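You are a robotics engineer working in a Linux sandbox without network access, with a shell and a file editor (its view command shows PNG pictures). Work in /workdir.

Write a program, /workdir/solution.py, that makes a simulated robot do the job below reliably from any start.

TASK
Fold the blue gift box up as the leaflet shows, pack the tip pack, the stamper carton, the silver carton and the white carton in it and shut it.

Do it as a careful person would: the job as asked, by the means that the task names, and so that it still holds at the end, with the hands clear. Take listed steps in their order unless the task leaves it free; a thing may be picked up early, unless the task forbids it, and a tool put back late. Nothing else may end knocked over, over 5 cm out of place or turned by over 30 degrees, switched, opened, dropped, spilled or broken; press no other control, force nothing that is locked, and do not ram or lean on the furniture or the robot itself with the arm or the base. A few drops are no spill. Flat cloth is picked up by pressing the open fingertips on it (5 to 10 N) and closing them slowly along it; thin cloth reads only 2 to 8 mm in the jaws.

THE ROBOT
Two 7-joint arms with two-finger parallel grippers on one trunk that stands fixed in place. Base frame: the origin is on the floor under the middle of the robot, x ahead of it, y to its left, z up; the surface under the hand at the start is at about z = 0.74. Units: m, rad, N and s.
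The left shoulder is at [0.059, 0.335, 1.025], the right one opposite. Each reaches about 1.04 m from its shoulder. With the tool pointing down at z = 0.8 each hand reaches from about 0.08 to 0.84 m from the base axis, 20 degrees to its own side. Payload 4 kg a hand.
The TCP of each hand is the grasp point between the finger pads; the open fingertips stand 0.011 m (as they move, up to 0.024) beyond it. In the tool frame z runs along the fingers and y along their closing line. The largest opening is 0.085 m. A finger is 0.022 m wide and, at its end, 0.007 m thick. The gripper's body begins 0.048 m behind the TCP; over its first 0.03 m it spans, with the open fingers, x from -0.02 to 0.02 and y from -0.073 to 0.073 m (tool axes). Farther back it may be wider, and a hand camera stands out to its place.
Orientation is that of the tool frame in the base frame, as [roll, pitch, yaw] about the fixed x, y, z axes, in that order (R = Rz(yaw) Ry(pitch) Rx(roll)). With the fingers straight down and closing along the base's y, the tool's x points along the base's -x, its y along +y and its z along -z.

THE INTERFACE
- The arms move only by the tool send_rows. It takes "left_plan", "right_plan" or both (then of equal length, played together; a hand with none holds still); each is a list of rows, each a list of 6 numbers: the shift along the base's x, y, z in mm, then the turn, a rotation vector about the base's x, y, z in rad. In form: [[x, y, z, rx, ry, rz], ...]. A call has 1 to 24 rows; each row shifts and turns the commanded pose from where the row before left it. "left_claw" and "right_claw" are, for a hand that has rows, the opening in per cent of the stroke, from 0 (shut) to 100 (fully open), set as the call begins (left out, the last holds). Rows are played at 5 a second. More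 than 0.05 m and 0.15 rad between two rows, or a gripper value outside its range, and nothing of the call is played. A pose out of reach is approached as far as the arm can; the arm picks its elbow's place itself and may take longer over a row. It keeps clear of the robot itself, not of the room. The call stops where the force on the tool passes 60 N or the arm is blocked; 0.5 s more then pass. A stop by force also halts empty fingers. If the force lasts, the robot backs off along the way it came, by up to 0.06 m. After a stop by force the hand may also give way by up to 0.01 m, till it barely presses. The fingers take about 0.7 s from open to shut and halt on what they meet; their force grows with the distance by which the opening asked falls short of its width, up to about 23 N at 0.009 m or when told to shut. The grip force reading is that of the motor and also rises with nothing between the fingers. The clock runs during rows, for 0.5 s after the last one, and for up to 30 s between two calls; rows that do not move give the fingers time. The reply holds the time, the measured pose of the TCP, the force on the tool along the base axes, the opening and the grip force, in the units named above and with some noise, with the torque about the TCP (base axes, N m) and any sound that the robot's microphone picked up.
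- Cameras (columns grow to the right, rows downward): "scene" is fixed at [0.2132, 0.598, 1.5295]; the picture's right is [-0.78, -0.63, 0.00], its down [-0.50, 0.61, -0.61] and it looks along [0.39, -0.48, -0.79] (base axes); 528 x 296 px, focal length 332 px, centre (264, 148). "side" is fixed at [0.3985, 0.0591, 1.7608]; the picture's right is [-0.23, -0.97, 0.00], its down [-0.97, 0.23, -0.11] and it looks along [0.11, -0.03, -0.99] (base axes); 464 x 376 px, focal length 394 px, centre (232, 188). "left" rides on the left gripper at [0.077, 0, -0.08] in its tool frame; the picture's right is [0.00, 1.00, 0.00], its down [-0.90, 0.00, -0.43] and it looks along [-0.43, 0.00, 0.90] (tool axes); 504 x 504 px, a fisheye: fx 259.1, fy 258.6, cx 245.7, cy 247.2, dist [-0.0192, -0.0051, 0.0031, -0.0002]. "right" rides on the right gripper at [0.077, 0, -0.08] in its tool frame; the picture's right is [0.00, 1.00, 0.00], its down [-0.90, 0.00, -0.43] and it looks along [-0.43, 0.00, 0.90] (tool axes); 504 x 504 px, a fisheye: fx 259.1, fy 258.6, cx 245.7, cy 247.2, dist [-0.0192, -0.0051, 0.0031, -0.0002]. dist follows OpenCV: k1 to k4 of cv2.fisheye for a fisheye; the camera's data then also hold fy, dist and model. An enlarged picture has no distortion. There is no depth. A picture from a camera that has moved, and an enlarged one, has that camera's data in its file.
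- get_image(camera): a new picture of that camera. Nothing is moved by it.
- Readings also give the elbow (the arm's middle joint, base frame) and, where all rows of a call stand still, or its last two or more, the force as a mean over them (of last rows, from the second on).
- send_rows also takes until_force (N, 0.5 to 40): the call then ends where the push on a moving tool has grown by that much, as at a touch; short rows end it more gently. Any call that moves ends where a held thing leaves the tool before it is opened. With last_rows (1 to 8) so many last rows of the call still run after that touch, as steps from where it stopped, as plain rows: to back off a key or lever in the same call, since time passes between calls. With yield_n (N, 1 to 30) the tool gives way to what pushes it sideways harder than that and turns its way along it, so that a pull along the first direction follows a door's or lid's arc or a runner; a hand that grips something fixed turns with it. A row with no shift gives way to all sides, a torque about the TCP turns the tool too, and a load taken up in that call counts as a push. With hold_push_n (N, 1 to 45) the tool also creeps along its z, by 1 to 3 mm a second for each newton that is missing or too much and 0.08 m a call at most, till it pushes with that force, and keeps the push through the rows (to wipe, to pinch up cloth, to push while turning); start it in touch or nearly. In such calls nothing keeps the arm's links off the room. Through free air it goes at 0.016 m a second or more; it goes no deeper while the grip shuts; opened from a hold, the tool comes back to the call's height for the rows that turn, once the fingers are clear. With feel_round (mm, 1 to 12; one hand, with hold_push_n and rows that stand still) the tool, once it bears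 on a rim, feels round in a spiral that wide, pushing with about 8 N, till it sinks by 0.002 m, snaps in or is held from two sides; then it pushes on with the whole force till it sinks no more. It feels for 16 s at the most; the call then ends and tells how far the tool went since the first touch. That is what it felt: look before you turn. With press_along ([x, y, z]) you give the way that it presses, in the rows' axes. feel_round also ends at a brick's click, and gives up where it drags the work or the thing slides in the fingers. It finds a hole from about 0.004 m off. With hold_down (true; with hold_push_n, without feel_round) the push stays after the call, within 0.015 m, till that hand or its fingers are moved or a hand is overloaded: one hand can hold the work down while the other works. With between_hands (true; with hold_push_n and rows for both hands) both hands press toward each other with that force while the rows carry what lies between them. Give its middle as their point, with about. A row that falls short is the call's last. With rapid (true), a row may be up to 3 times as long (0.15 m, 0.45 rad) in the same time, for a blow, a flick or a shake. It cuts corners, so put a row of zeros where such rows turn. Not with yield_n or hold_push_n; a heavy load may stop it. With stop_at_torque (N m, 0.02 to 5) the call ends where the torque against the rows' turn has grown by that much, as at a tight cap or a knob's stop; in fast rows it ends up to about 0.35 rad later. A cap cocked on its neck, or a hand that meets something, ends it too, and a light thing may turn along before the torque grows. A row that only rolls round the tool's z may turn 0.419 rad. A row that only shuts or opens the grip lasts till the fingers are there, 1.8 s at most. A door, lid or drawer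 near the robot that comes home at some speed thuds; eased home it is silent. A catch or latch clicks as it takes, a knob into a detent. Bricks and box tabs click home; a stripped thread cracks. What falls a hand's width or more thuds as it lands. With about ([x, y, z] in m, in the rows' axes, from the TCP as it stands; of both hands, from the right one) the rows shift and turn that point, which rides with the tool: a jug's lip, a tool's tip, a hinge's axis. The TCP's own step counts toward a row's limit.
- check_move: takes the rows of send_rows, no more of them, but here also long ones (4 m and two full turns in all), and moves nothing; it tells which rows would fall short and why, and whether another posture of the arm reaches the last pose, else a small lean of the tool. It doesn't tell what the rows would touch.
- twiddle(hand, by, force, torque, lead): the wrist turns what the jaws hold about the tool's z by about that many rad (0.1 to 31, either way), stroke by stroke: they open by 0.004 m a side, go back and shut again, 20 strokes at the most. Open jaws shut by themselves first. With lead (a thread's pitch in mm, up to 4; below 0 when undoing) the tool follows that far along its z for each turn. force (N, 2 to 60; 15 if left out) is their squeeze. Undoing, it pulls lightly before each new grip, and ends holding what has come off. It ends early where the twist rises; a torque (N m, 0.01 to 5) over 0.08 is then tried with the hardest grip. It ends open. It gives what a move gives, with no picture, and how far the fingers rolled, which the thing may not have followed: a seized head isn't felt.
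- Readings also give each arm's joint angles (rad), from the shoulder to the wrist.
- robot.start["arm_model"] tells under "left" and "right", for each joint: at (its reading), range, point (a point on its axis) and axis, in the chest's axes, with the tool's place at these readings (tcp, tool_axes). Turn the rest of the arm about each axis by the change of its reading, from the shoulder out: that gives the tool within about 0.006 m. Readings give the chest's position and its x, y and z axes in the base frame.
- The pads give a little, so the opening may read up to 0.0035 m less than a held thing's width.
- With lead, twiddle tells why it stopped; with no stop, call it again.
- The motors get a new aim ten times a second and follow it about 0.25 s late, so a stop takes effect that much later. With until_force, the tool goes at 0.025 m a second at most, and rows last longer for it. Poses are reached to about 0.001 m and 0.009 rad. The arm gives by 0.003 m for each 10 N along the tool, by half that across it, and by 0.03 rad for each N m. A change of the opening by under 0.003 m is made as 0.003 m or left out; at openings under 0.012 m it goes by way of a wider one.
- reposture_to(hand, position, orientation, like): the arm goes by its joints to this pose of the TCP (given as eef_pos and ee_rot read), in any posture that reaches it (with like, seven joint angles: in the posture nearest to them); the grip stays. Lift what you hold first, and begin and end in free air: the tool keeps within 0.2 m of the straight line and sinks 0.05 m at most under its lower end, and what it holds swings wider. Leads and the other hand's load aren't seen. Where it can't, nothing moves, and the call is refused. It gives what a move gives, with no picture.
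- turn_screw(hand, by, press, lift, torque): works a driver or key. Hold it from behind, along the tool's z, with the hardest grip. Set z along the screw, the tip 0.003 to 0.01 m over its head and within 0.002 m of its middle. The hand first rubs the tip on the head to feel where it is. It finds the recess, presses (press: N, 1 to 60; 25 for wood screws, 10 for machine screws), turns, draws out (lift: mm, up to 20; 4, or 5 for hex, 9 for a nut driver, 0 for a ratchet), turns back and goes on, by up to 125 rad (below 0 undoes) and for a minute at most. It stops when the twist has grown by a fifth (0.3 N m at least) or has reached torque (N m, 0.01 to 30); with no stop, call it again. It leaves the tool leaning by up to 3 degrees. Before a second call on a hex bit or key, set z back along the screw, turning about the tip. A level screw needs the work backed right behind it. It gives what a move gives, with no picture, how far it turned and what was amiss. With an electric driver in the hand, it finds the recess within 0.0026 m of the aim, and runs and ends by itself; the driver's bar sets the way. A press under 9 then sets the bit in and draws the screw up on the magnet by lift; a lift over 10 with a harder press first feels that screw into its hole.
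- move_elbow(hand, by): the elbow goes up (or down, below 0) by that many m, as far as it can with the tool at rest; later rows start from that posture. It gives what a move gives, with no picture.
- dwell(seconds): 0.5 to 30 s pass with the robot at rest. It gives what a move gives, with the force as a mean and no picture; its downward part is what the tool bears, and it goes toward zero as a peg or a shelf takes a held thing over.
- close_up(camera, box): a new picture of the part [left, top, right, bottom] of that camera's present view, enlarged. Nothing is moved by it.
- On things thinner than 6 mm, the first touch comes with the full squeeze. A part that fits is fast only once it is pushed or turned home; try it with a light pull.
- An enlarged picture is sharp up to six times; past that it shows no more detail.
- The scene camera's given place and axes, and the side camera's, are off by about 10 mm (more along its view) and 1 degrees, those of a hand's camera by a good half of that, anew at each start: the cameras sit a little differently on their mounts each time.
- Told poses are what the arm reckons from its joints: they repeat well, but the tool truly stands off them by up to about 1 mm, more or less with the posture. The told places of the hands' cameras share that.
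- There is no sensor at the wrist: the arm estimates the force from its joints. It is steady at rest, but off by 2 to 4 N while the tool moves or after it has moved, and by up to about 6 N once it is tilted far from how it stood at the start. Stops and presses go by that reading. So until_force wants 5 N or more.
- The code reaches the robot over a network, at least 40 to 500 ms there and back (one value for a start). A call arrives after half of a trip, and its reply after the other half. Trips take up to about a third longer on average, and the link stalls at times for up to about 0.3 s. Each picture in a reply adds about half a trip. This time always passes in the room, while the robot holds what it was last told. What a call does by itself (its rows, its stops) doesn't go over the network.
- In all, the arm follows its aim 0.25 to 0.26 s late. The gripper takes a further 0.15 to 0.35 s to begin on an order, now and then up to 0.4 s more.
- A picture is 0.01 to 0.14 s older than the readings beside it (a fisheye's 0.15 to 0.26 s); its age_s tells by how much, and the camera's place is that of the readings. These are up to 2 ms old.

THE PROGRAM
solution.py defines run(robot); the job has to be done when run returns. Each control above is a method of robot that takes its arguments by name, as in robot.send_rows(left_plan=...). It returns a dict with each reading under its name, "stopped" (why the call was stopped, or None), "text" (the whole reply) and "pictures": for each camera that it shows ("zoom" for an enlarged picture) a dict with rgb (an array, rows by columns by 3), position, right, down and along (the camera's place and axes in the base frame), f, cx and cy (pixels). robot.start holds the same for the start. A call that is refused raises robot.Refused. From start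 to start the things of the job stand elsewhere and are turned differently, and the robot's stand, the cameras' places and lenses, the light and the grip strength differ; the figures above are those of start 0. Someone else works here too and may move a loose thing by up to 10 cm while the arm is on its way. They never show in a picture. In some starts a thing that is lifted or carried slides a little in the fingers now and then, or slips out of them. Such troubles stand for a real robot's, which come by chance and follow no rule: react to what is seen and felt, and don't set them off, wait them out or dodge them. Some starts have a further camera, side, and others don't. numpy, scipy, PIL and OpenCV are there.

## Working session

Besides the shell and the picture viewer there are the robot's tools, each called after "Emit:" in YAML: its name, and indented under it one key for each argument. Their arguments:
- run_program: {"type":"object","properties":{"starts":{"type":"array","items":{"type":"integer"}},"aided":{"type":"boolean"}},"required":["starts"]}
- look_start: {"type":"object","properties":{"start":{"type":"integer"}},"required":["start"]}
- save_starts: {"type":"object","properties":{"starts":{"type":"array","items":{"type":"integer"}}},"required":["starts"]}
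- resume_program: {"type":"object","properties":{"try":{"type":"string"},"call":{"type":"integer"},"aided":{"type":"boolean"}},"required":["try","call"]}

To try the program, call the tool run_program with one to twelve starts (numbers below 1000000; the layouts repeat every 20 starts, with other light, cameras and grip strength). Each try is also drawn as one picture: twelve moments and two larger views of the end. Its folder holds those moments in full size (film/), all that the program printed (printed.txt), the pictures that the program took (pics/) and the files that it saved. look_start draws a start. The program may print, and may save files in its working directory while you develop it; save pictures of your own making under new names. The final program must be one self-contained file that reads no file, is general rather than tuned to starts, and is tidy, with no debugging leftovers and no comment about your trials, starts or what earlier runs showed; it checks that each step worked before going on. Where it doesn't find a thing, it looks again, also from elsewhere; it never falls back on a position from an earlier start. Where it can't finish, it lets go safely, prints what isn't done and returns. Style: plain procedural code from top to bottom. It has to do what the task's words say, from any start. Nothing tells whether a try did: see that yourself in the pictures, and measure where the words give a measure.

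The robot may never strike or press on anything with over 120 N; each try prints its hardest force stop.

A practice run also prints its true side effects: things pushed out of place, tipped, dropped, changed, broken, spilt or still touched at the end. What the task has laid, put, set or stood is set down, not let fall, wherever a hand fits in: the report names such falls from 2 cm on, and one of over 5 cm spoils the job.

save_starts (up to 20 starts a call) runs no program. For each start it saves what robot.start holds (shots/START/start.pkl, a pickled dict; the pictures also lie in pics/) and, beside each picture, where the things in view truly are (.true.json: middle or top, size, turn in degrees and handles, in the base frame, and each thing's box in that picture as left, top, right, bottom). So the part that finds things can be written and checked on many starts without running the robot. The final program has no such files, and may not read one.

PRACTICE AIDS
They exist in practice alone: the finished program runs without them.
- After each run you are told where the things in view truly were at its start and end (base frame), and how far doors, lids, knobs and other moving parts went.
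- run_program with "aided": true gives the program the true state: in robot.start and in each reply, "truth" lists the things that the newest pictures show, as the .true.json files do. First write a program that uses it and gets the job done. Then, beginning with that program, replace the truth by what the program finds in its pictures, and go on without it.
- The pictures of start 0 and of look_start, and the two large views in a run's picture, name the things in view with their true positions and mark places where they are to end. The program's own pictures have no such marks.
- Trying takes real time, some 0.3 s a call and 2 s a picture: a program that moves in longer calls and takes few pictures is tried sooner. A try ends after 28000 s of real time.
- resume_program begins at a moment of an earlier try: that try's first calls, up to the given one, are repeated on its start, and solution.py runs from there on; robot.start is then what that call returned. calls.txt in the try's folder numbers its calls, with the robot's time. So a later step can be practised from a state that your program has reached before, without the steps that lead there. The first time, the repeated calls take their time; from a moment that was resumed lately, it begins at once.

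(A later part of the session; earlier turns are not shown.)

View /workdir/view/m.png

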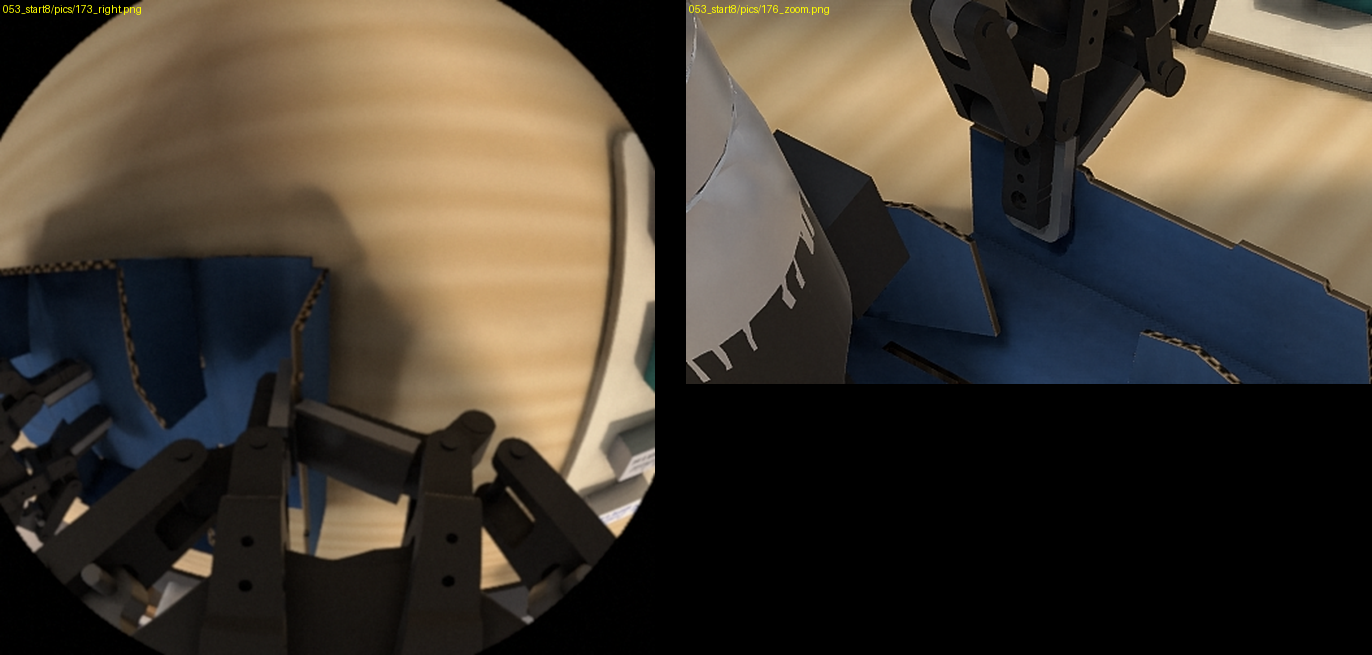

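```bash
cd /workdir && wc -l dev/*.py && cat mk.py last.sh
```

```text
   90 dev/dbg.py
  305 dev/fold.py
   38 dev/main.py
  175 dev/motion.py
  255 dev/vision.py
   18 dev/x1.py
  881 total
#!/usr/bin/env python3
"""mk.py [final] [stop=NAME] [resume=RUN:STAGE]"""
import sys,os,re,py_compile
os.chdir('/workdir')
args=dict(a.split('=',1) if '=' in a else (a,1) for a in sys.argv[1:])
parts=['motion','vision','fold','pack','main']
rd=lambda p: open(f'dev/{p}.py').read() if os.path.exists(f'dev/{p}.py') else ''
if 'final' in args:
    s=''.join(map(rd,parts))
    out=[]; lines=s.split('\n'); skip_indent=None
    for l in lines:
        if l.endswith('# dbg'):
            if l.split('#')[0].rstrip().endswith(':'): skip_indent=len(l)-len(l.lstrip())
            continue
        if skip_indent is not None:
            if l.strip() and len(l)-len(l.lstrip())>skip_indent: l=l[4:]
            else: skip_indent=None
        out.append(l)
    s='\n'.join(out)
else:
    d=rd('dbg')
    if 'stop' in args: d=d.replace('STOP = None',f"STOP = {args['stop']!r}")
    if 'resume' in args:
        run,name=args['resume'].split(':')
        line=[l for l in open(f'runs/{run}/stages.txt') if l.split('|')[0]==name][0].strip().split('|')
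        d=d.replace('RESUME = None',f'RESUME = {line[2]!r}'); print('resume',run,'call',line[1])
    s=''.join(map(rd,parts))+d+(rd(args['extra']) if 'extra' in args else '')
open('solution.py','w').write(s); py_compile.compile('solution.py',doraise=True); print(len(s.split('\n')),'lines')
#!/bin/bash
# last.sh [pattern] [lines] [width]: logs of the newest batch
cd /workdir/runs; n=$(ls | tail -1 | cut -d_ -f1); date
for d in ${n}_*; do echo "#### $d"; grep -E "${1:-.}" $d/log.txt | tail -n ${2:-200} | cut -c1-${3:-220}; done
```

```bash
cd /workdir && cat dev/motion.py dev/main.py dev/dbg.py
```

```text
import re

import numpy as np
import cv2
from scipy.spatial.transform import Rotation

HANDS = ("left", "right")
DOWN = np.diag([-1.0, 1.0, -1.0])
SHOULDERS = {"left": (59.0, 335.0), "right": (59.0, -335.0)}
now = {}


class Trouble(Exception):
    pass


def rot_z(deg):
    c, s = np.cos(np.radians(deg)), np.sin(np.radians(deg))
    return np.array([[c, -s, 0.0], [s, c, 0.0], [0.0, 0.0, 1.0]])


def unit(deg):
    return np.array([np.cos(np.radians(deg)), np.sin(np.radians(deg))])


def lean_turn(lean):
    return Rotation.from_rotvec(np.radians([-lean[1], lean[0], 0.0])).as_matrix()


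def axes_of(pose):
    return lean_turn(pose[4:6]) @ rot_z(pose[3] - 180.0) @ DOWN


def tip_length(gap):
    return np.sqrt(56.8 ** 2 - (gap / 2 - 5.44) ** 2) - 32.5


def to_base(frame, points):
    return np.asarray(points, float) @ rot_z(frame[3]).T + frame[:3]


def to_frame(frame, points):
    return (np.asarray(points, float) - frame[:3]) @ rot_z(frame[3])


def pose_at(tip, spin, lean=(0, 0), gap=0.0, finger=None, frame=None):
    """finger: a direction (u, v); tip then means the inner edge of the fingertip on that side."""
    frame = now["box"] if frame is None else np.array(frame, float)
    turn = rot_z(frame[3])[:2, :2]
    pose = np.concatenate([to_base(frame, tip), [spin + frame[3]], turn @ np.array(lean, float)])
    axes = axes_of(pose)
    across = 0.0 if finger is None else np.sign(axes[:2, 1] @ turn @ finger) * gap / 2
    pose[:3] -= axes @ [0.0, across, tip_length(gap)]
    return pose


def measured(hand):
    axes = Rotation.from_euler("xyz", now["reply"][hand + "_ee_rot"]).as_matrix()
    side = -axes[:2, 2]
    lean = side * np.degrees(np.arctan2(np.linalg.norm(side), -axes[2, 2])) / (np.linalg.norm(side) + 1e-12)
    ahead = lean_turn(lean).T @ axes[:, 0]
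    roll = np.degrees(now["reply"][hand + "_joint angles"][6])
    forearm = np.subtract(now["reply"][hand + "_eef_pos"], now["reply"][hand + "_elbow"]) - 0.31 * axes[:, 2]
    before = np.degrees(np.arctan2(forearm[1], forearm[0])) + (roll if hand == "right" else -roll)
    spin = before + (np.degrees(np.arctan2(ahead[1], ahead[0])) - before + 180) % 360 - 180
    return np.concatenate([1000 * np.array(now["reply"][hand + "_eef_pos"]), [spin], lean])


def spread(poses, pace, turn_pace):
    """Row numbers at which the poses are reached."""
    steps = np.diff(poses, axis=0)
    turns = np.hypot(steps[:, 3], np.linalg.norm(steps[:, 4:], axis=1))
    need = np.maximum(np.linalg.norm(steps[:, :3], axis=1) / pace, turns / turn_pace)
    return np.concatenate([[0.0], np.cumsum(need + 1e-6)])


def move(plans, gaps=None, pace=45.0, turn_pace=8.0, rest=0, carrying=False, **options):
    routes = {hand: np.vstack([now[hand], poses]) for hand, poses in plans.items()}
    marks = {hand: spread(route, pace, turn_pace) for hand, route in routes.items()}
    count = max(1, *(int(np.ceil(mark[-1] - 1e-3)) for mark in marks.values()))
    for hand, mark in marks.items():
        at = np.append(np.linspace(0, mark[-1], count + 1), [mark[-1]] * rest)
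        routes[hand] = np.array([np.interp(at, mark, column) for column in routes[hand].T]).T
    for first in range(0, count + rest, 24):
        call = dict(options)
        for hand, route in routes.items():
            part = route[first:first + 25]
            call[hand + "_plan"] = [
                (b[:3] - a[:3]).tolist() + Rotation.from_matrix(axes_of(b) @ axes_of(a).T).as_rotvec().tolist()
                for a, b in zip(part, part[1:])]
            if gaps and hand in gaps:
                call[hand + "_claw"] = float(np.clip(gaps[hand] / 0.85, 0, 100))
        now["reply"] = now["robot"].send_rows(**call)
        stopped = now["reply"]["stopped"] or next((line for line in now["reply"]["text"].splitlines() if "out of reach" in line), None)
        if stopped:
            row = first + int(re.search(r"row (\d+)|$", stopped).group(1) or 1)
            for hand, route in routes.items():
                now[hand] = measured(hand)
                if "until_force" in options:
                    way = route[-1, :3] - route[0, :3]
                    now[hand] = route[0] + (route[-1] - route[0]) * ((now[hand] - route[0])[:3] @ way) / (way @ way + 1e-9)
            if "left the tool" in stopped and not carrying:
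                return move({hand: route[row:] for hand, route in routes.items()}, gaps, pace, turn_pace, **options)
            return stopped
        for hand, route in routes.items():
            now[hand] = route[first:first + 25][-1].copy()
    return None


def require(stopped):
    if stopped:
        raise Trouble(f"a move was stopped: {stopped}")


def go(hand, poses, gap=None, **options):
    stopped = move({hand: poses}, None if gap is None else {hand: gap}, **options)
    require("until_force" not in options and stopped)
    return stopped


def move_both(left, right, gap, **options):
    require(move({"left": [left], "right": [right]}, dict.fromkeys(HANDS, gap), **options))


def shifted(hand, by):
    return now[hand] + np.concatenate([by, np.zeros(3)])


def touch_down(hand, depth, newtons=6):
    """How far the hand went down, of so far at most, till it touched."""
    before = now[hand][2]
    go(hand, [shifted(hand, [0, 0, -depth])], pace=3.0 if depth < 30 else 5.0, until_force=newtons)
    return before - now[hand][2]


def give(hand):
    """How far the hand must be sent to press one newton straight down, given the arm's springiness."""
    out = (now[hand][:2] - SHOULDERS[hand]) / 1000
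    return -(0.27 + 1.17 * out @ out) * np.append(0.38 * out / np.linalg.norm(out), 1.0)


def bear(hand, newtons):
    way = give(hand)
    newtons = min(newtons, 25.0 / np.linalg.norm(way))
    go(hand, [shifted(hand, (newtons - 10) * way)], pace=5.0, rest=1)
    go(hand, [now[hand]], rest=5, hold_push_n=newtons, hold_down=True, press_along=(way / np.linalg.norm(way)).tolist())


def let_up(hand, height):
    rest = measured(hand)
    now[hand] = rest + np.append(force(hand)[2] * give(hand), np.zeros(3))
    go(hand, [rest], pace=5.0)
    settle(hand)
    go(hand, [shifted(hand, [0, 0, height])])


def settle(hand):
    now[hand] = measured(hand)


def force(hand):
    return np.array(now["reply"][hand + "_wrist_force"])


def gap_of(hand):
    return 1000 * now["reply"][hand + "_finger_gap"]


def tip_of(hand):
    pose = measured(hand)
    return pose[:3] + axes_of(pose)[:, 2] * tip_length(gap_of(hand))


def wait(seconds):
    now["reply"] = now["robot"].dwell(seconds=seconds)


def stands(name, least):
    return lambda: now["creases"].get(name, 0.0) >= least


def fold_up():
    stage('slide')  # dbg
    repeat_until(lambda: np.abs(now["box"] - now.get("goal", 0)).max() < 25, slide_blank, "the blank wouldn't be slid into reach")
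    for name in ("left side", "right side"):
        stage(name)  # dbg
        repeat_until(stands(name, 74), lambda: raise_side(name), f"the {name} doesn't stand")
    for hand, name in (("left", "left back ear"), ("left", "right back ear"), ("right", "left front ear"), ("right", "right front ear")):
        stage(name)  # dbg
        repeat_until(stands(name, 65), lambda: fold_ear(hand, name), f"the {name} isn't folded in")
    stage('front')  # dbg
    repeat_until(stands("front wall", 80), lock_front_wall, "the front wall isn't locked", 2)
    stage('back')  # dbg
    repeat_until(stands("back wall", 3), lambda: raise_back_wall(90, 20, 5), "the back wall isn't folded")
    for name, least, top, seconds in (("left wing", 84, 160, 4), ("right wing", 84, 160, 4), ("flap", 50, 112, 2)):
        stage(name)  # dbg
        repeat_until(stands(name, least), lambda: fold_lid_part(name, top, seconds), f"the lid's {name} isn't folded")
    stage('back2')  # dbg
    repeat_until(stands("back wall", 20), lambda: raise_back_wall(80, 40, 40), "the back wall doesn't stay up")


def run(robot):
    now.update(robot=robot, reply=robot.start, holder=None, creases={}, mounts=dict.fromkeys(HANDS, np.zeros(6)))
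    now.update({hand: measured(hand) for hand in HANDS})
    dbg_init()  # dbg
    try:
        if 'box' not in now:  # dbg
            survey()
        fold_up()
        stage('end')  # dbg
    except (Trouble, robot.Refused) as trouble:
        print("Not done:", trouble)
        log("Not done:", trouble)  # dbg


import json, pickle, base64
np.set_printoptions(precision=1, suppress=True, linewidth=200)
AB = {'left side': 'LS', 'right side': 'RS', 'left front ear': 'lfe', 'right front ear': 'rfe', 'left back ear': 'lbe', 'right back ear': 'rbe',
      'front wall': 'FW', 'wall top': 'WT', 'inner wall': 'IW', 'back wall': 'BW', 'lid': 'LID', 'flap': 'FLAP', 'left wing': 'lw', 'right wing': 'rw'}
DBG = {'calls': 0, 'truth': {}, 'last': {}, 'looks': []}
RESUME = None
STOP = None


def log(*a):
    with open('log.txt', 'a') as f:
        print(*a, file=f)


def note_truth(r):
    for t in r.get('truth', []):
        DBG['truth'][t['name'].replace('blue gift box ', '').replace('lid wing', 'wing').replace('lid flap', 'flap')] = t


class Spy:
    def __init__(self, robot):
        self.robot = robot; self.start = robot.start; self.Refused = robot.Refused
    def __getattr__(self, name):
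        def call(**k):
            DBG['calls'] += 1
            r = getattr(self.robot, name)(**k)
            note_truth(r)
            if name not in ('get_image', 'close_up'):
                for l in r['text'].split('\n'):
                    if not l.startswith(('left_', 'right_', 'time_s', 'chest', 'left joints', 'right joints')) and l.strip() and 'by as much as was asked' not in l and 'held thing left' not in l and 'touch' not in l:
                        log('   >>', l[:160])
            return r
        return call


def dbg_init():
    note_truth(now['robot'].start)
    now['robot'] = Spy(now['robot'])
    if RESUME:
        state = pickle.loads(base64.b64decode(RESUME))
        DBG['calls'] = state.pop('calls')
        now.update(state)
        DBG['skip'] = state.get('stage')
        now['reply'] = now['robot'].dwell(seconds=0.5)


def stage(name):
    state = {k: v for k, v in now.items() if k not in ('robot', 'reply', 'survey', 'things')}
    state['calls'] = DBG['calls']; state['stage'] = name
    with open('stages.txt', 'a') as f:
        f.write(f"{name}|{DBG['calls']}|{base64.b64encode(pickle.dumps(state)).decode()}\n")
    log(f"== {name} (call {DBG['calls']}, {now['reply']['time_s']:.0f}s)")
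    if name == STOP:
        raise Trouble('stop for practice')


def true_angles():
    return {n: DBG['truth'][n]['now'] for n in AB if n in DBG['truth']}


def true_box():
    b = DBG['truth'].get('blue gift box')
    return None if b is None else np.array([b['centre'][0] * 1000, b['centre'][1] * 1000, 740.0, b['yaw']])


def box_error():
    b = true_box()
    return '' if b is None else f"box{to_frame(now['box'], b[:3])[:2]} {b[3] - now['box'][3]:.1f} t{DBG['truth']['blue gift box']['tilt']}"


def st(tag, *hands):
    box = now['box']; s = ''
    for h in hands:
        s += f" {h[0]}:{to_frame(box, tip_of(h))} F{(force(h) @ rot_z(box[3])).round()} g{gap_of(h):.1f}"
    a = true_angles()
    ch = ' '.join(f"{AB[n]}={v:.0f}" for n, v in a.items() if abs(v - DBG['last'].get(n, 0)) >= 2)
    DBG['last'].update({n: v for n, v in a.items() if abs(v - DBG['last'].get(n, 0)) >= 2})
    log(f"{now['reply']['time_s']:.0f}s {tag}{s} | {ch} {box_error()}")


def seen(pictures):
    a = true_angles()
    DBG['last'].update(a)
    log(f"{now['reply']['time_s']:.0f}s   look {now['box'][[0, 1, 3]]} {now['counts']} {box_error()} " + ' '.join(
        f"{AB[n]}={now['creases'].get(n, 0):.0f}/{a.get(n, np.nan):.0f}" for n in AB if n in now['creases'] or abs(a.get(n, 0)) > 3))
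    DBG['looks'].append(dict(call=DBG['calls'], box=now['box'].tolist(), creases=dict(now['creases']), truth=dict(DBG['truth']),
                             mounts={h: m.tolist() for h, m in now['mounts'].items()}, holder=now['holder']))
    json.dump(DBG['looks'], open('looks.json', 'w'))
```

```bash
cd /workdir && cat dev/vision.py
```

```text
TABLE = 740.0
CARD = 2.8
WORK = np.array([485.0, 170.0, TABLE, -10.0])


def both_halves(half):
    return half + [(-u, v) for u, v in reversed(half)]


def dense(corners, step=5.0):
    corners = np.array(corners, float)
    return np.vstack([np.linspace(a, b, int(np.linalg.norm(b - a) / step) + 1, endpoint=False)
                      for a, b in zip(corners, np.roll(corners, -1, axis=0))])


def die_cut():
    """The flat blank, u to the box's right and v toward its lid: parent, crease, way out from it and outline."""
    panels = {
        "base": (None, (0, 66.6), (0, -1), both_halves([(81.5, -66.6), (81.5, 66.6)])),
        "front wall": ("base", (0, -66.6), (0, -1), both_halves([(81.0, -66.6), (81.0, -114.7)])),
        "wall top": ("front wall", (0, -114.7), (0, -1), both_halves([(78.7, -114.7), (78.7, -121.3)])),
        "inner wall": ("wall top", (44, -121.3), (0, -1), both_halves(
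            [(78.7, -121.3), (75.6, -166.5), (62, -166.5), (60, -169.3), (28, -169.3), (26, -166.5)])),
        "back wall": (None, (0, 66.6), (0, 1), both_halves([(81.3, 66.6), (81.3, 114.5)])),
        "lid": ("back wall", (0, 114.5), (0, 1), both_halves([(77.9, 114.5), (77.9, 237.8)])),
        "flap": ("lid", (0, 237.8), (0, 1), both_halves([(72.0, 237.8), (60.6, 277.0)]))}
    for name, sign in (("left", -1), ("right", 1)):
        for part, parent, crease, out, corners in (
                (" side", "base", (81.5, 10), (1, 0), [(81.5, -63.2), (129.5, -63.2), (129.5, 63.2), (81.5, 63.2)]),
                (" back ear", name + " side", (105, 63.2), (0, 1), [(83.5, 63.2), (127.5, 63.2), (127.5, 97.4), (117.8, 117), (83.5, 117)]),
                (" front ear", name + " side", (105, -63.2), (0, -1), [(83.5, -63.2), (127.5, -63.2), (127.5, -102.7), (117.5, -121.7), (83.5, -121.7)]),
                (" wing", "lid", (77, 192), (1, 0), [(77, 120.3), (83.2, 121.7), (91.5, 127.5), (99.5, 136.2), (108, 150), (116, 164.2), (116, 215), (77, 229)])):
            panels[name + part] = (parent, *(np.multiply(points, (sign, 1)) for points in (crease, out, corners)))
    return {name: (parent, np.array(crease, float), np.array(out, float), dense(corners))
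            for name, (parent, crease, out, corners) in panels.items()}


PANELS = die_cut()
ITEMS = {"tip pack": (70, 40, 17), "stamper carton": (52, 34, 24), "silver carton": (62, 23, 22), "white carton": (62, 23, 22)}


def box_faces(box, angles, eye):
    """The outline of each panel's face that is turned toward the eye, in the base frame."""
    placed, faces = {None: (rot_z(box[3]), box[:3] + [0, 0, CARD / 2])}, []
    for name, (parent, crease, out, outline) in PANELS.items():
        turn, origin = placed[parent]
        fold = cv2.Rodrigues(np.radians(angles.get(name, 0.0)) * np.array([out[1], -out[0], 0.0]))[0]
        turn, origin = placed[name] = turn @ fold, origin + (turn - turn @ fold)[:, :2] @ crease
        face = outline @ turn[:, :2].T + origin
        faces.append(face + CARD / 2 * np.sign(turn[:, 2] @ (eye - origin)) * turn[:, 2])
    return faces


def eye_of(picture):
    return 1000 * np.array(picture["position"])


def project(picture, points, mount=None):
    """Pixels of points in a hand's fisheye; mount corrects how the camera sits (mm, degrees)."""
    mount = now["mounts"][picture["hand"]] if mount is None else mount
    axes = cv2.Rodrigues(np.radians(mount[3:]))[0] @ np.array([picture["right"], picture["down"], picture["along"]])
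    local = (points - eye_of(picture)) @ axes.T + mount[:3]
    across = np.linalg.norm(local[..., :2], axis=-1, keepdims=True) + 1e-9
    angle = np.minimum(np.arctan2(across, local[..., 2:]), 1.5)
    bent = angle * (1 + sum(k * angle ** (2 * i + 2) for i, k in enumerate(picture["dist"])))
    return local[..., :2] / across * bent * [picture["f"], picture["fy"]] + [picture["cx"] - 0.5, picture["cy"] - 0.5]


def sample(image, pixels):
    pixels = np.atleast_2d(pixels).astype(np.float32)
    return cv2.remap(image, pixels[..., 0], pixels[..., 1], cv2.INTER_LINEAR) if pixels.ndim == 3 else sample(image, pixels[None])[0]


def photo(hand):
    return with_colours(dict(now["robot"].get_image(camera=hand)["pictures"][hand], hand=hand))


def with_colours(picture):
    """Adds how much bluer than the table's wood each pixel is, how green and how well lit."""
    red, green, blue = cv2.GaussianBlur(picture["rgb"].astype(np.float32), (0, 0), 0.6).transpose(2, 0, 1)
    ratio = (blue - red) / (blue + red + 25)
    warm = ratio[(ratio < -0.04) & (red > 70)]
    wood = np.percentile(warm, 45) if warm.size > 500 else -0.17
    return dict(picture, tint=ratio - np.float32(wood), green=(2 * green - red - blue) / (2 * green + red + blue + 50),
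                light=(red + green + blue) / np.median((red + green + blue)[ratio < wood + 0.02]), lit=np.minimum(red + green + blue, 75) / 75)


def shade_of(picture, name):
    """About +1 where the colour is the named thing's, -1 on what it lies on and 0 where that can't be told."""
    tint, green = picture["tint"], picture["green"]
    if name == "box":
        shade = np.minimum((tint - 0.19) / 0.25, (0.1 - green) / 0.05)
    elif name == "clutter":
        shade = np.minimum(np.maximum(np.minimum(tint - 0.06, 0.36 - tint), np.abs(green) - 0.08) / 0.04, (picture["light"] - 0.5) / 0.1)
    elif name == "tip pack":
        shade = (-0.065 - green) / 0.05
    elif name == "stamper carton":
        shade = (green - 0.08) / 0.06
    else:
        board = np.median(tint[(tint > 0.065) & (tint < 0.15)])
        shade = np.minimum.reduce([(tint - board - 0.043) / 0.04, (0.38 - tint) / 0.12, (0.07 - np.abs(green)) / 0.03])
    return np.clip(shade, -1, 1) * picture["lit"]


def covered(outlines, shape):
    mask = np.zeros(shape, np.uint8)
    for outline in outlines:
        cv2.fillPoly(mask, [np.round(16 * outline).astype(np.int32)], 1, shift=4)
    return mask.astype(np.float32)


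def outward(outline):
    along = np.roll(outline, -1, axis=0) - np.roll(outline, 1, axis=0)
    normals = along[:, ::-1] * [1, -1] / (np.linalg.norm(along, axis=1, keepdims=True) + 1e-9)
    return normals * np.sign(cv2.contourArea(outline.astype(np.float32), True))


def find_edges(shade, outlines, reach):
    """For the points on the rim of the outlines: their numbers, normals and where the picture has that edge."""
    points, normals = np.vstack(outlines), np.vstack([outward(outline) for outline in outlines])
    mask = covered(outlines, shade.shape)
    rim = np.flatnonzero(sample(mask, points + 2.5 * normals) + sample(mask, points + 4 * normals) < 0.2)
    offsets = np.arange(-reach - 4, reach + 4.1, 0.5)
    profile = sample(shade, points[rim, None] + offsets[:, None] * normals[rim, None])
    windows = np.lib.stride_tricks.sliding_window_view(profile, 17, axis=1)
    inside, outside = windows[..., 3:8].mean(-1), windows[..., 9:14].mean(-1)
    step = inside - outside
    best = np.clip(step.argmax(1), 1, step.shape[1] - 2)
    before, peak, after = (step[np.arange(len(rim)), best + i] for i in (-1, 0, 1))
    found = (peak > 0.6) & (peak >= np.maximum(before, after)) & (windows[np.arange(len(rim)), best, 9:].min(-1) < -0.25)
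    offset = offsets[best + 8] + 0.25 * (after - before) / (2 * peak - before - after + 1e-6)
    rim = rim[found]
    return rim, normals[rim], points[rim] + offset[found, None] * normals[rim]


def fit(shades, outlines_for, start, slack, reaches):
    """Move the numbers from start, by about slack, till outlines_for(numbers, i) lies on the edges of each shade."""
    change = np.zeros(len(start))
    for reach in reaches:
        edges = [find_edges(shade, outlines_for(start + slack * change, i), reach) for i, shade in enumerate(shades)]

        def misses(change):
            return np.concatenate([((np.vstack(outlines_for(start + slack * change, i))[rim] - seen) * normals).sum(1)
                                   for i, (rim, normals, seen) in enumerate(edges)])
        miss = misses(change)
        slope = np.array([(misses(change + step) - miss) / 0.01 for step in 0.01 * np.eye(len(start))]).T
        step, spread_px = np.zeros(len(start)), max(0.5, reach / 5)
        for _ in range(8):
            weight = 0.3 / (spread_px ** 2 + (miss + slope @ step) ** 2)
            step = -np.linalg.solve(slope.T * weight @ slope + np.eye(len(start)), slope.T @ (weight * miss) + change)
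        change += step
    close = np.abs(miss + slope @ step) < 1.0
    return start + slack * change, [int(part.sum()) for part in np.split(close, np.cumsum([len(edge[0]) for edge in edges])[:-1])]


def from_above(pictures, shades, height, step, area=(120, -520, 900, 560)):
    """The mean of the shades laid on a level plane; rows run along y and columns along x."""
    grid = np.stack(np.meshgrid(np.arange(area[0], area[2], step), np.arange(area[1], area[3], step), [height]), -1)[:, :, 0]
    total, weight = 0.0, 0.3
    for picture, shade in zip(pictures, shades):
        pixels = project(picture, grid)
        sees = (np.linalg.norm(pixels - [picture["cx"], picture["cy"]], axis=-1) < 240) & (pixels[..., 1] < picture["cy"] + 45)
        total, weight = total + sees * sample(shade, pixels), weight + sees
    return (total / weight).astype(np.float32), grid


def best_match(plan, grid, outlines, yaws, rim):
    """Where the outlines, turned by one of the yaws, cover most of the plan and their rim least."""
    step = grid[0, 1, 0] - grid[0, 0, 0]
    half = int((np.abs(np.vstack(outlines)).max() * 1.25 + rim) / step) + 2
    best = (-np.inf, None)
    for yaw in yaws:
        shape = covered([outline @ rot_z(yaw)[:2, :2].T / step + half for outline in outlines], (2 * half + 1,) * 2)
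        around = cv2.dilate(shape, np.ones((2 * int(rim / step) + 1,) * 2)) - shape
        score = cv2.filter2D(plan, -1, shape / shape.sum() - around / around.sum(), borderType=cv2.BORDER_CONSTANT)
        at = np.unravel_index(score.argmax(), score.shape)
        best = max(best, (score[at], [*grid[at], yaw]), key=lambda match: match[0])
    return best[0], np.array(best[1])


def find_blank(pictures):
    """The flat blank's place and how each hand's camera really sits, from pictures taken at different turns."""
    shades = [shade_of(picture, "box") for picture in pictures]
    plan, grid = from_above(pictures, shades, TABLE, 5.0)
    score, box = best_match(plan, grid, [panel[3] for panel in PANELS.values()], range(-180, 180, 4), 25)

    def unpack(numbers):
        return np.insert(numbers[:3], 2, TABLE), dict(zip(HANDS, numbers[3:].reshape(2, 6)))

    def outlines(numbers, i):
        box, mounts = unpack(numbers)
        return [project(pictures[i], face, mounts[pictures[i]["hand"]]) for face in box_faces(box, {}, eye_of(pictures[i]))]
    numbers, counts = fit(shades, outlines, np.append(box[[0, 1, 3]], np.zeros(12)), np.array([20, 20, 5] + 2 * [5, 5, 5, 0.7, 0.7, 0.7]), (14, 10, 6, 3, 2))
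    return score, counts, *unpack(numbers)


def find_box(pictures):
    """Bring the box's place and the angles of its bent creases up to date; false if the pictures don't show it."""
    shades, bent = [shade_of(picture, "box") for picture in pictures], list(now["creases"])

    def outlines(numbers, i):
        faces = box_faces(np.insert(numbers[:3], 2, TABLE), dict(zip(bent, numbers[3:])), eye_of(pictures[i]))
        return [project(pictures[i], face) for face in faces]

    def fit_from(box):
        start = np.append(box[[0, 1, 3]], [now["creases"][name] for name in bent])
        return fit(shades, outlines, start, np.array([15, 15, 4] + [4.0] * len(bent)), (12, 7, 4, 2))
    footprint = [face[:, :2] for face in box_faces(np.zeros(4), now["creases"], np.array([0, 0, 1e3]))]
    _, rough = best_match(*from_above(pictures, shades, TABLE, 5.0), footprint, now["box"][3] + np.arange(-60, 61, 5), 25)
    starts = [now["box"]] + [rough] * int(np.abs(rough - now["box"]).max() > 12)
    numbers, counts = max(map(fit_from, starts), key=lambda found: sum(found[1]))
    now["counts"] = counts  # dbg
    if sum(counts) < 50:
        return False
    now["box"] = np.insert(numbers[:3], 2, TABLE)
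    now["creases"] = dict(zip(bent, numbers[3:]))
    return True


def read_crease(pictures, name, angles):
    """Set a crease to that angle at which the box covers most blue and the panel's rim most of the brown cut edge."""
    shades = [shade_of(picture, "box") for picture in pictures]
    cuts = [cv2.GaussianBlur(cv2.morphologyEx(picture["tint"], cv2.MORPH_BLACKHAT, np.ones((7, 7))), (0, 0), 1.0) for picture in pictures]

    def score(angle):
        total = 0.0
        for picture, shade, cut in zip(pictures, shades, cuts):
            outlines = [project(picture, face) for face in box_faces(now["box"], {**now["creases"], name: angle}, eye_of(picture))]
            total += (shade * covered(outlines, shade.shape)).sum() + 100 * sample(cut, outlines[list(PANELS).index(name)]).sum()
        return total
    now["creases"][name] = float(max(angles, key=score))


def plan_slide(pictures):
    """Places by which the blank turns to the working yaw while it keeps off the things around it."""
    plan, grid = from_above(pictures, [shade_of(picture, "clutter") for picture in pictures], TABLE + 4, 5.0)
    outlines = [panel[3] for panel in PANELS.values()]
    things = cv2.morphologyEx((plan > 0.3).astype(np.uint8), cv2.MORPH_OPEN, np.ones((3, 3)))
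    nearness = np.exp(-cv2.distanceTransform(1 - things, cv2.DIST_L2, 5) / 2.5)
    astray = ((grid[..., :2] - WORK[:2]) ** 2 @ [1 / 30 ** 2, 1 / 60 ** 2]).astype(np.float32)
    yaws = np.concatenate([[now["box"][3]] * 4, np.linspace(now["box"][3], WORK[3], 24), [WORK[3]] * 8])
    costs = [1e6 * np.linalg.norm(grid - now["box"][:3], axis=-1).astype(np.float32)]
    costs[0] -= costs[0].min()
    for yaw in yaws:
        shape = covered([outline @ rot_z(yaw)[:2, :2].T / 5 + 60 for outline in outlines], (121, 121))
        costs.append(cv2.erode(costs[-1], np.ones((5, 5))) + cv2.filter2D(nearness, -1, shape, borderType=cv2.BORDER_CONSTANT) + 0.3 * astray)
    cells = [np.unravel_index((costs[-1] + 8 * astray).argmin(), plan.shape)]
    for cost in costs[-2::-1]:
        row, column = np.subtract(cells[-1], 2)
        cells.append(np.add((row, column), np.unravel_index(cost[row:row + 5, column:column + 5].argmin(), (5, 5))))
    places = np.array([[*grid[tuple(cell)][:2], TABLE, yaw] for cell, yaw in zip(cells[-2::-1], yaws)])
    now["things"] = things  # dbg
    return np.vstack([(places[:-2] + places[1:-1] + places[2:]) / 3, places[-1]])
```

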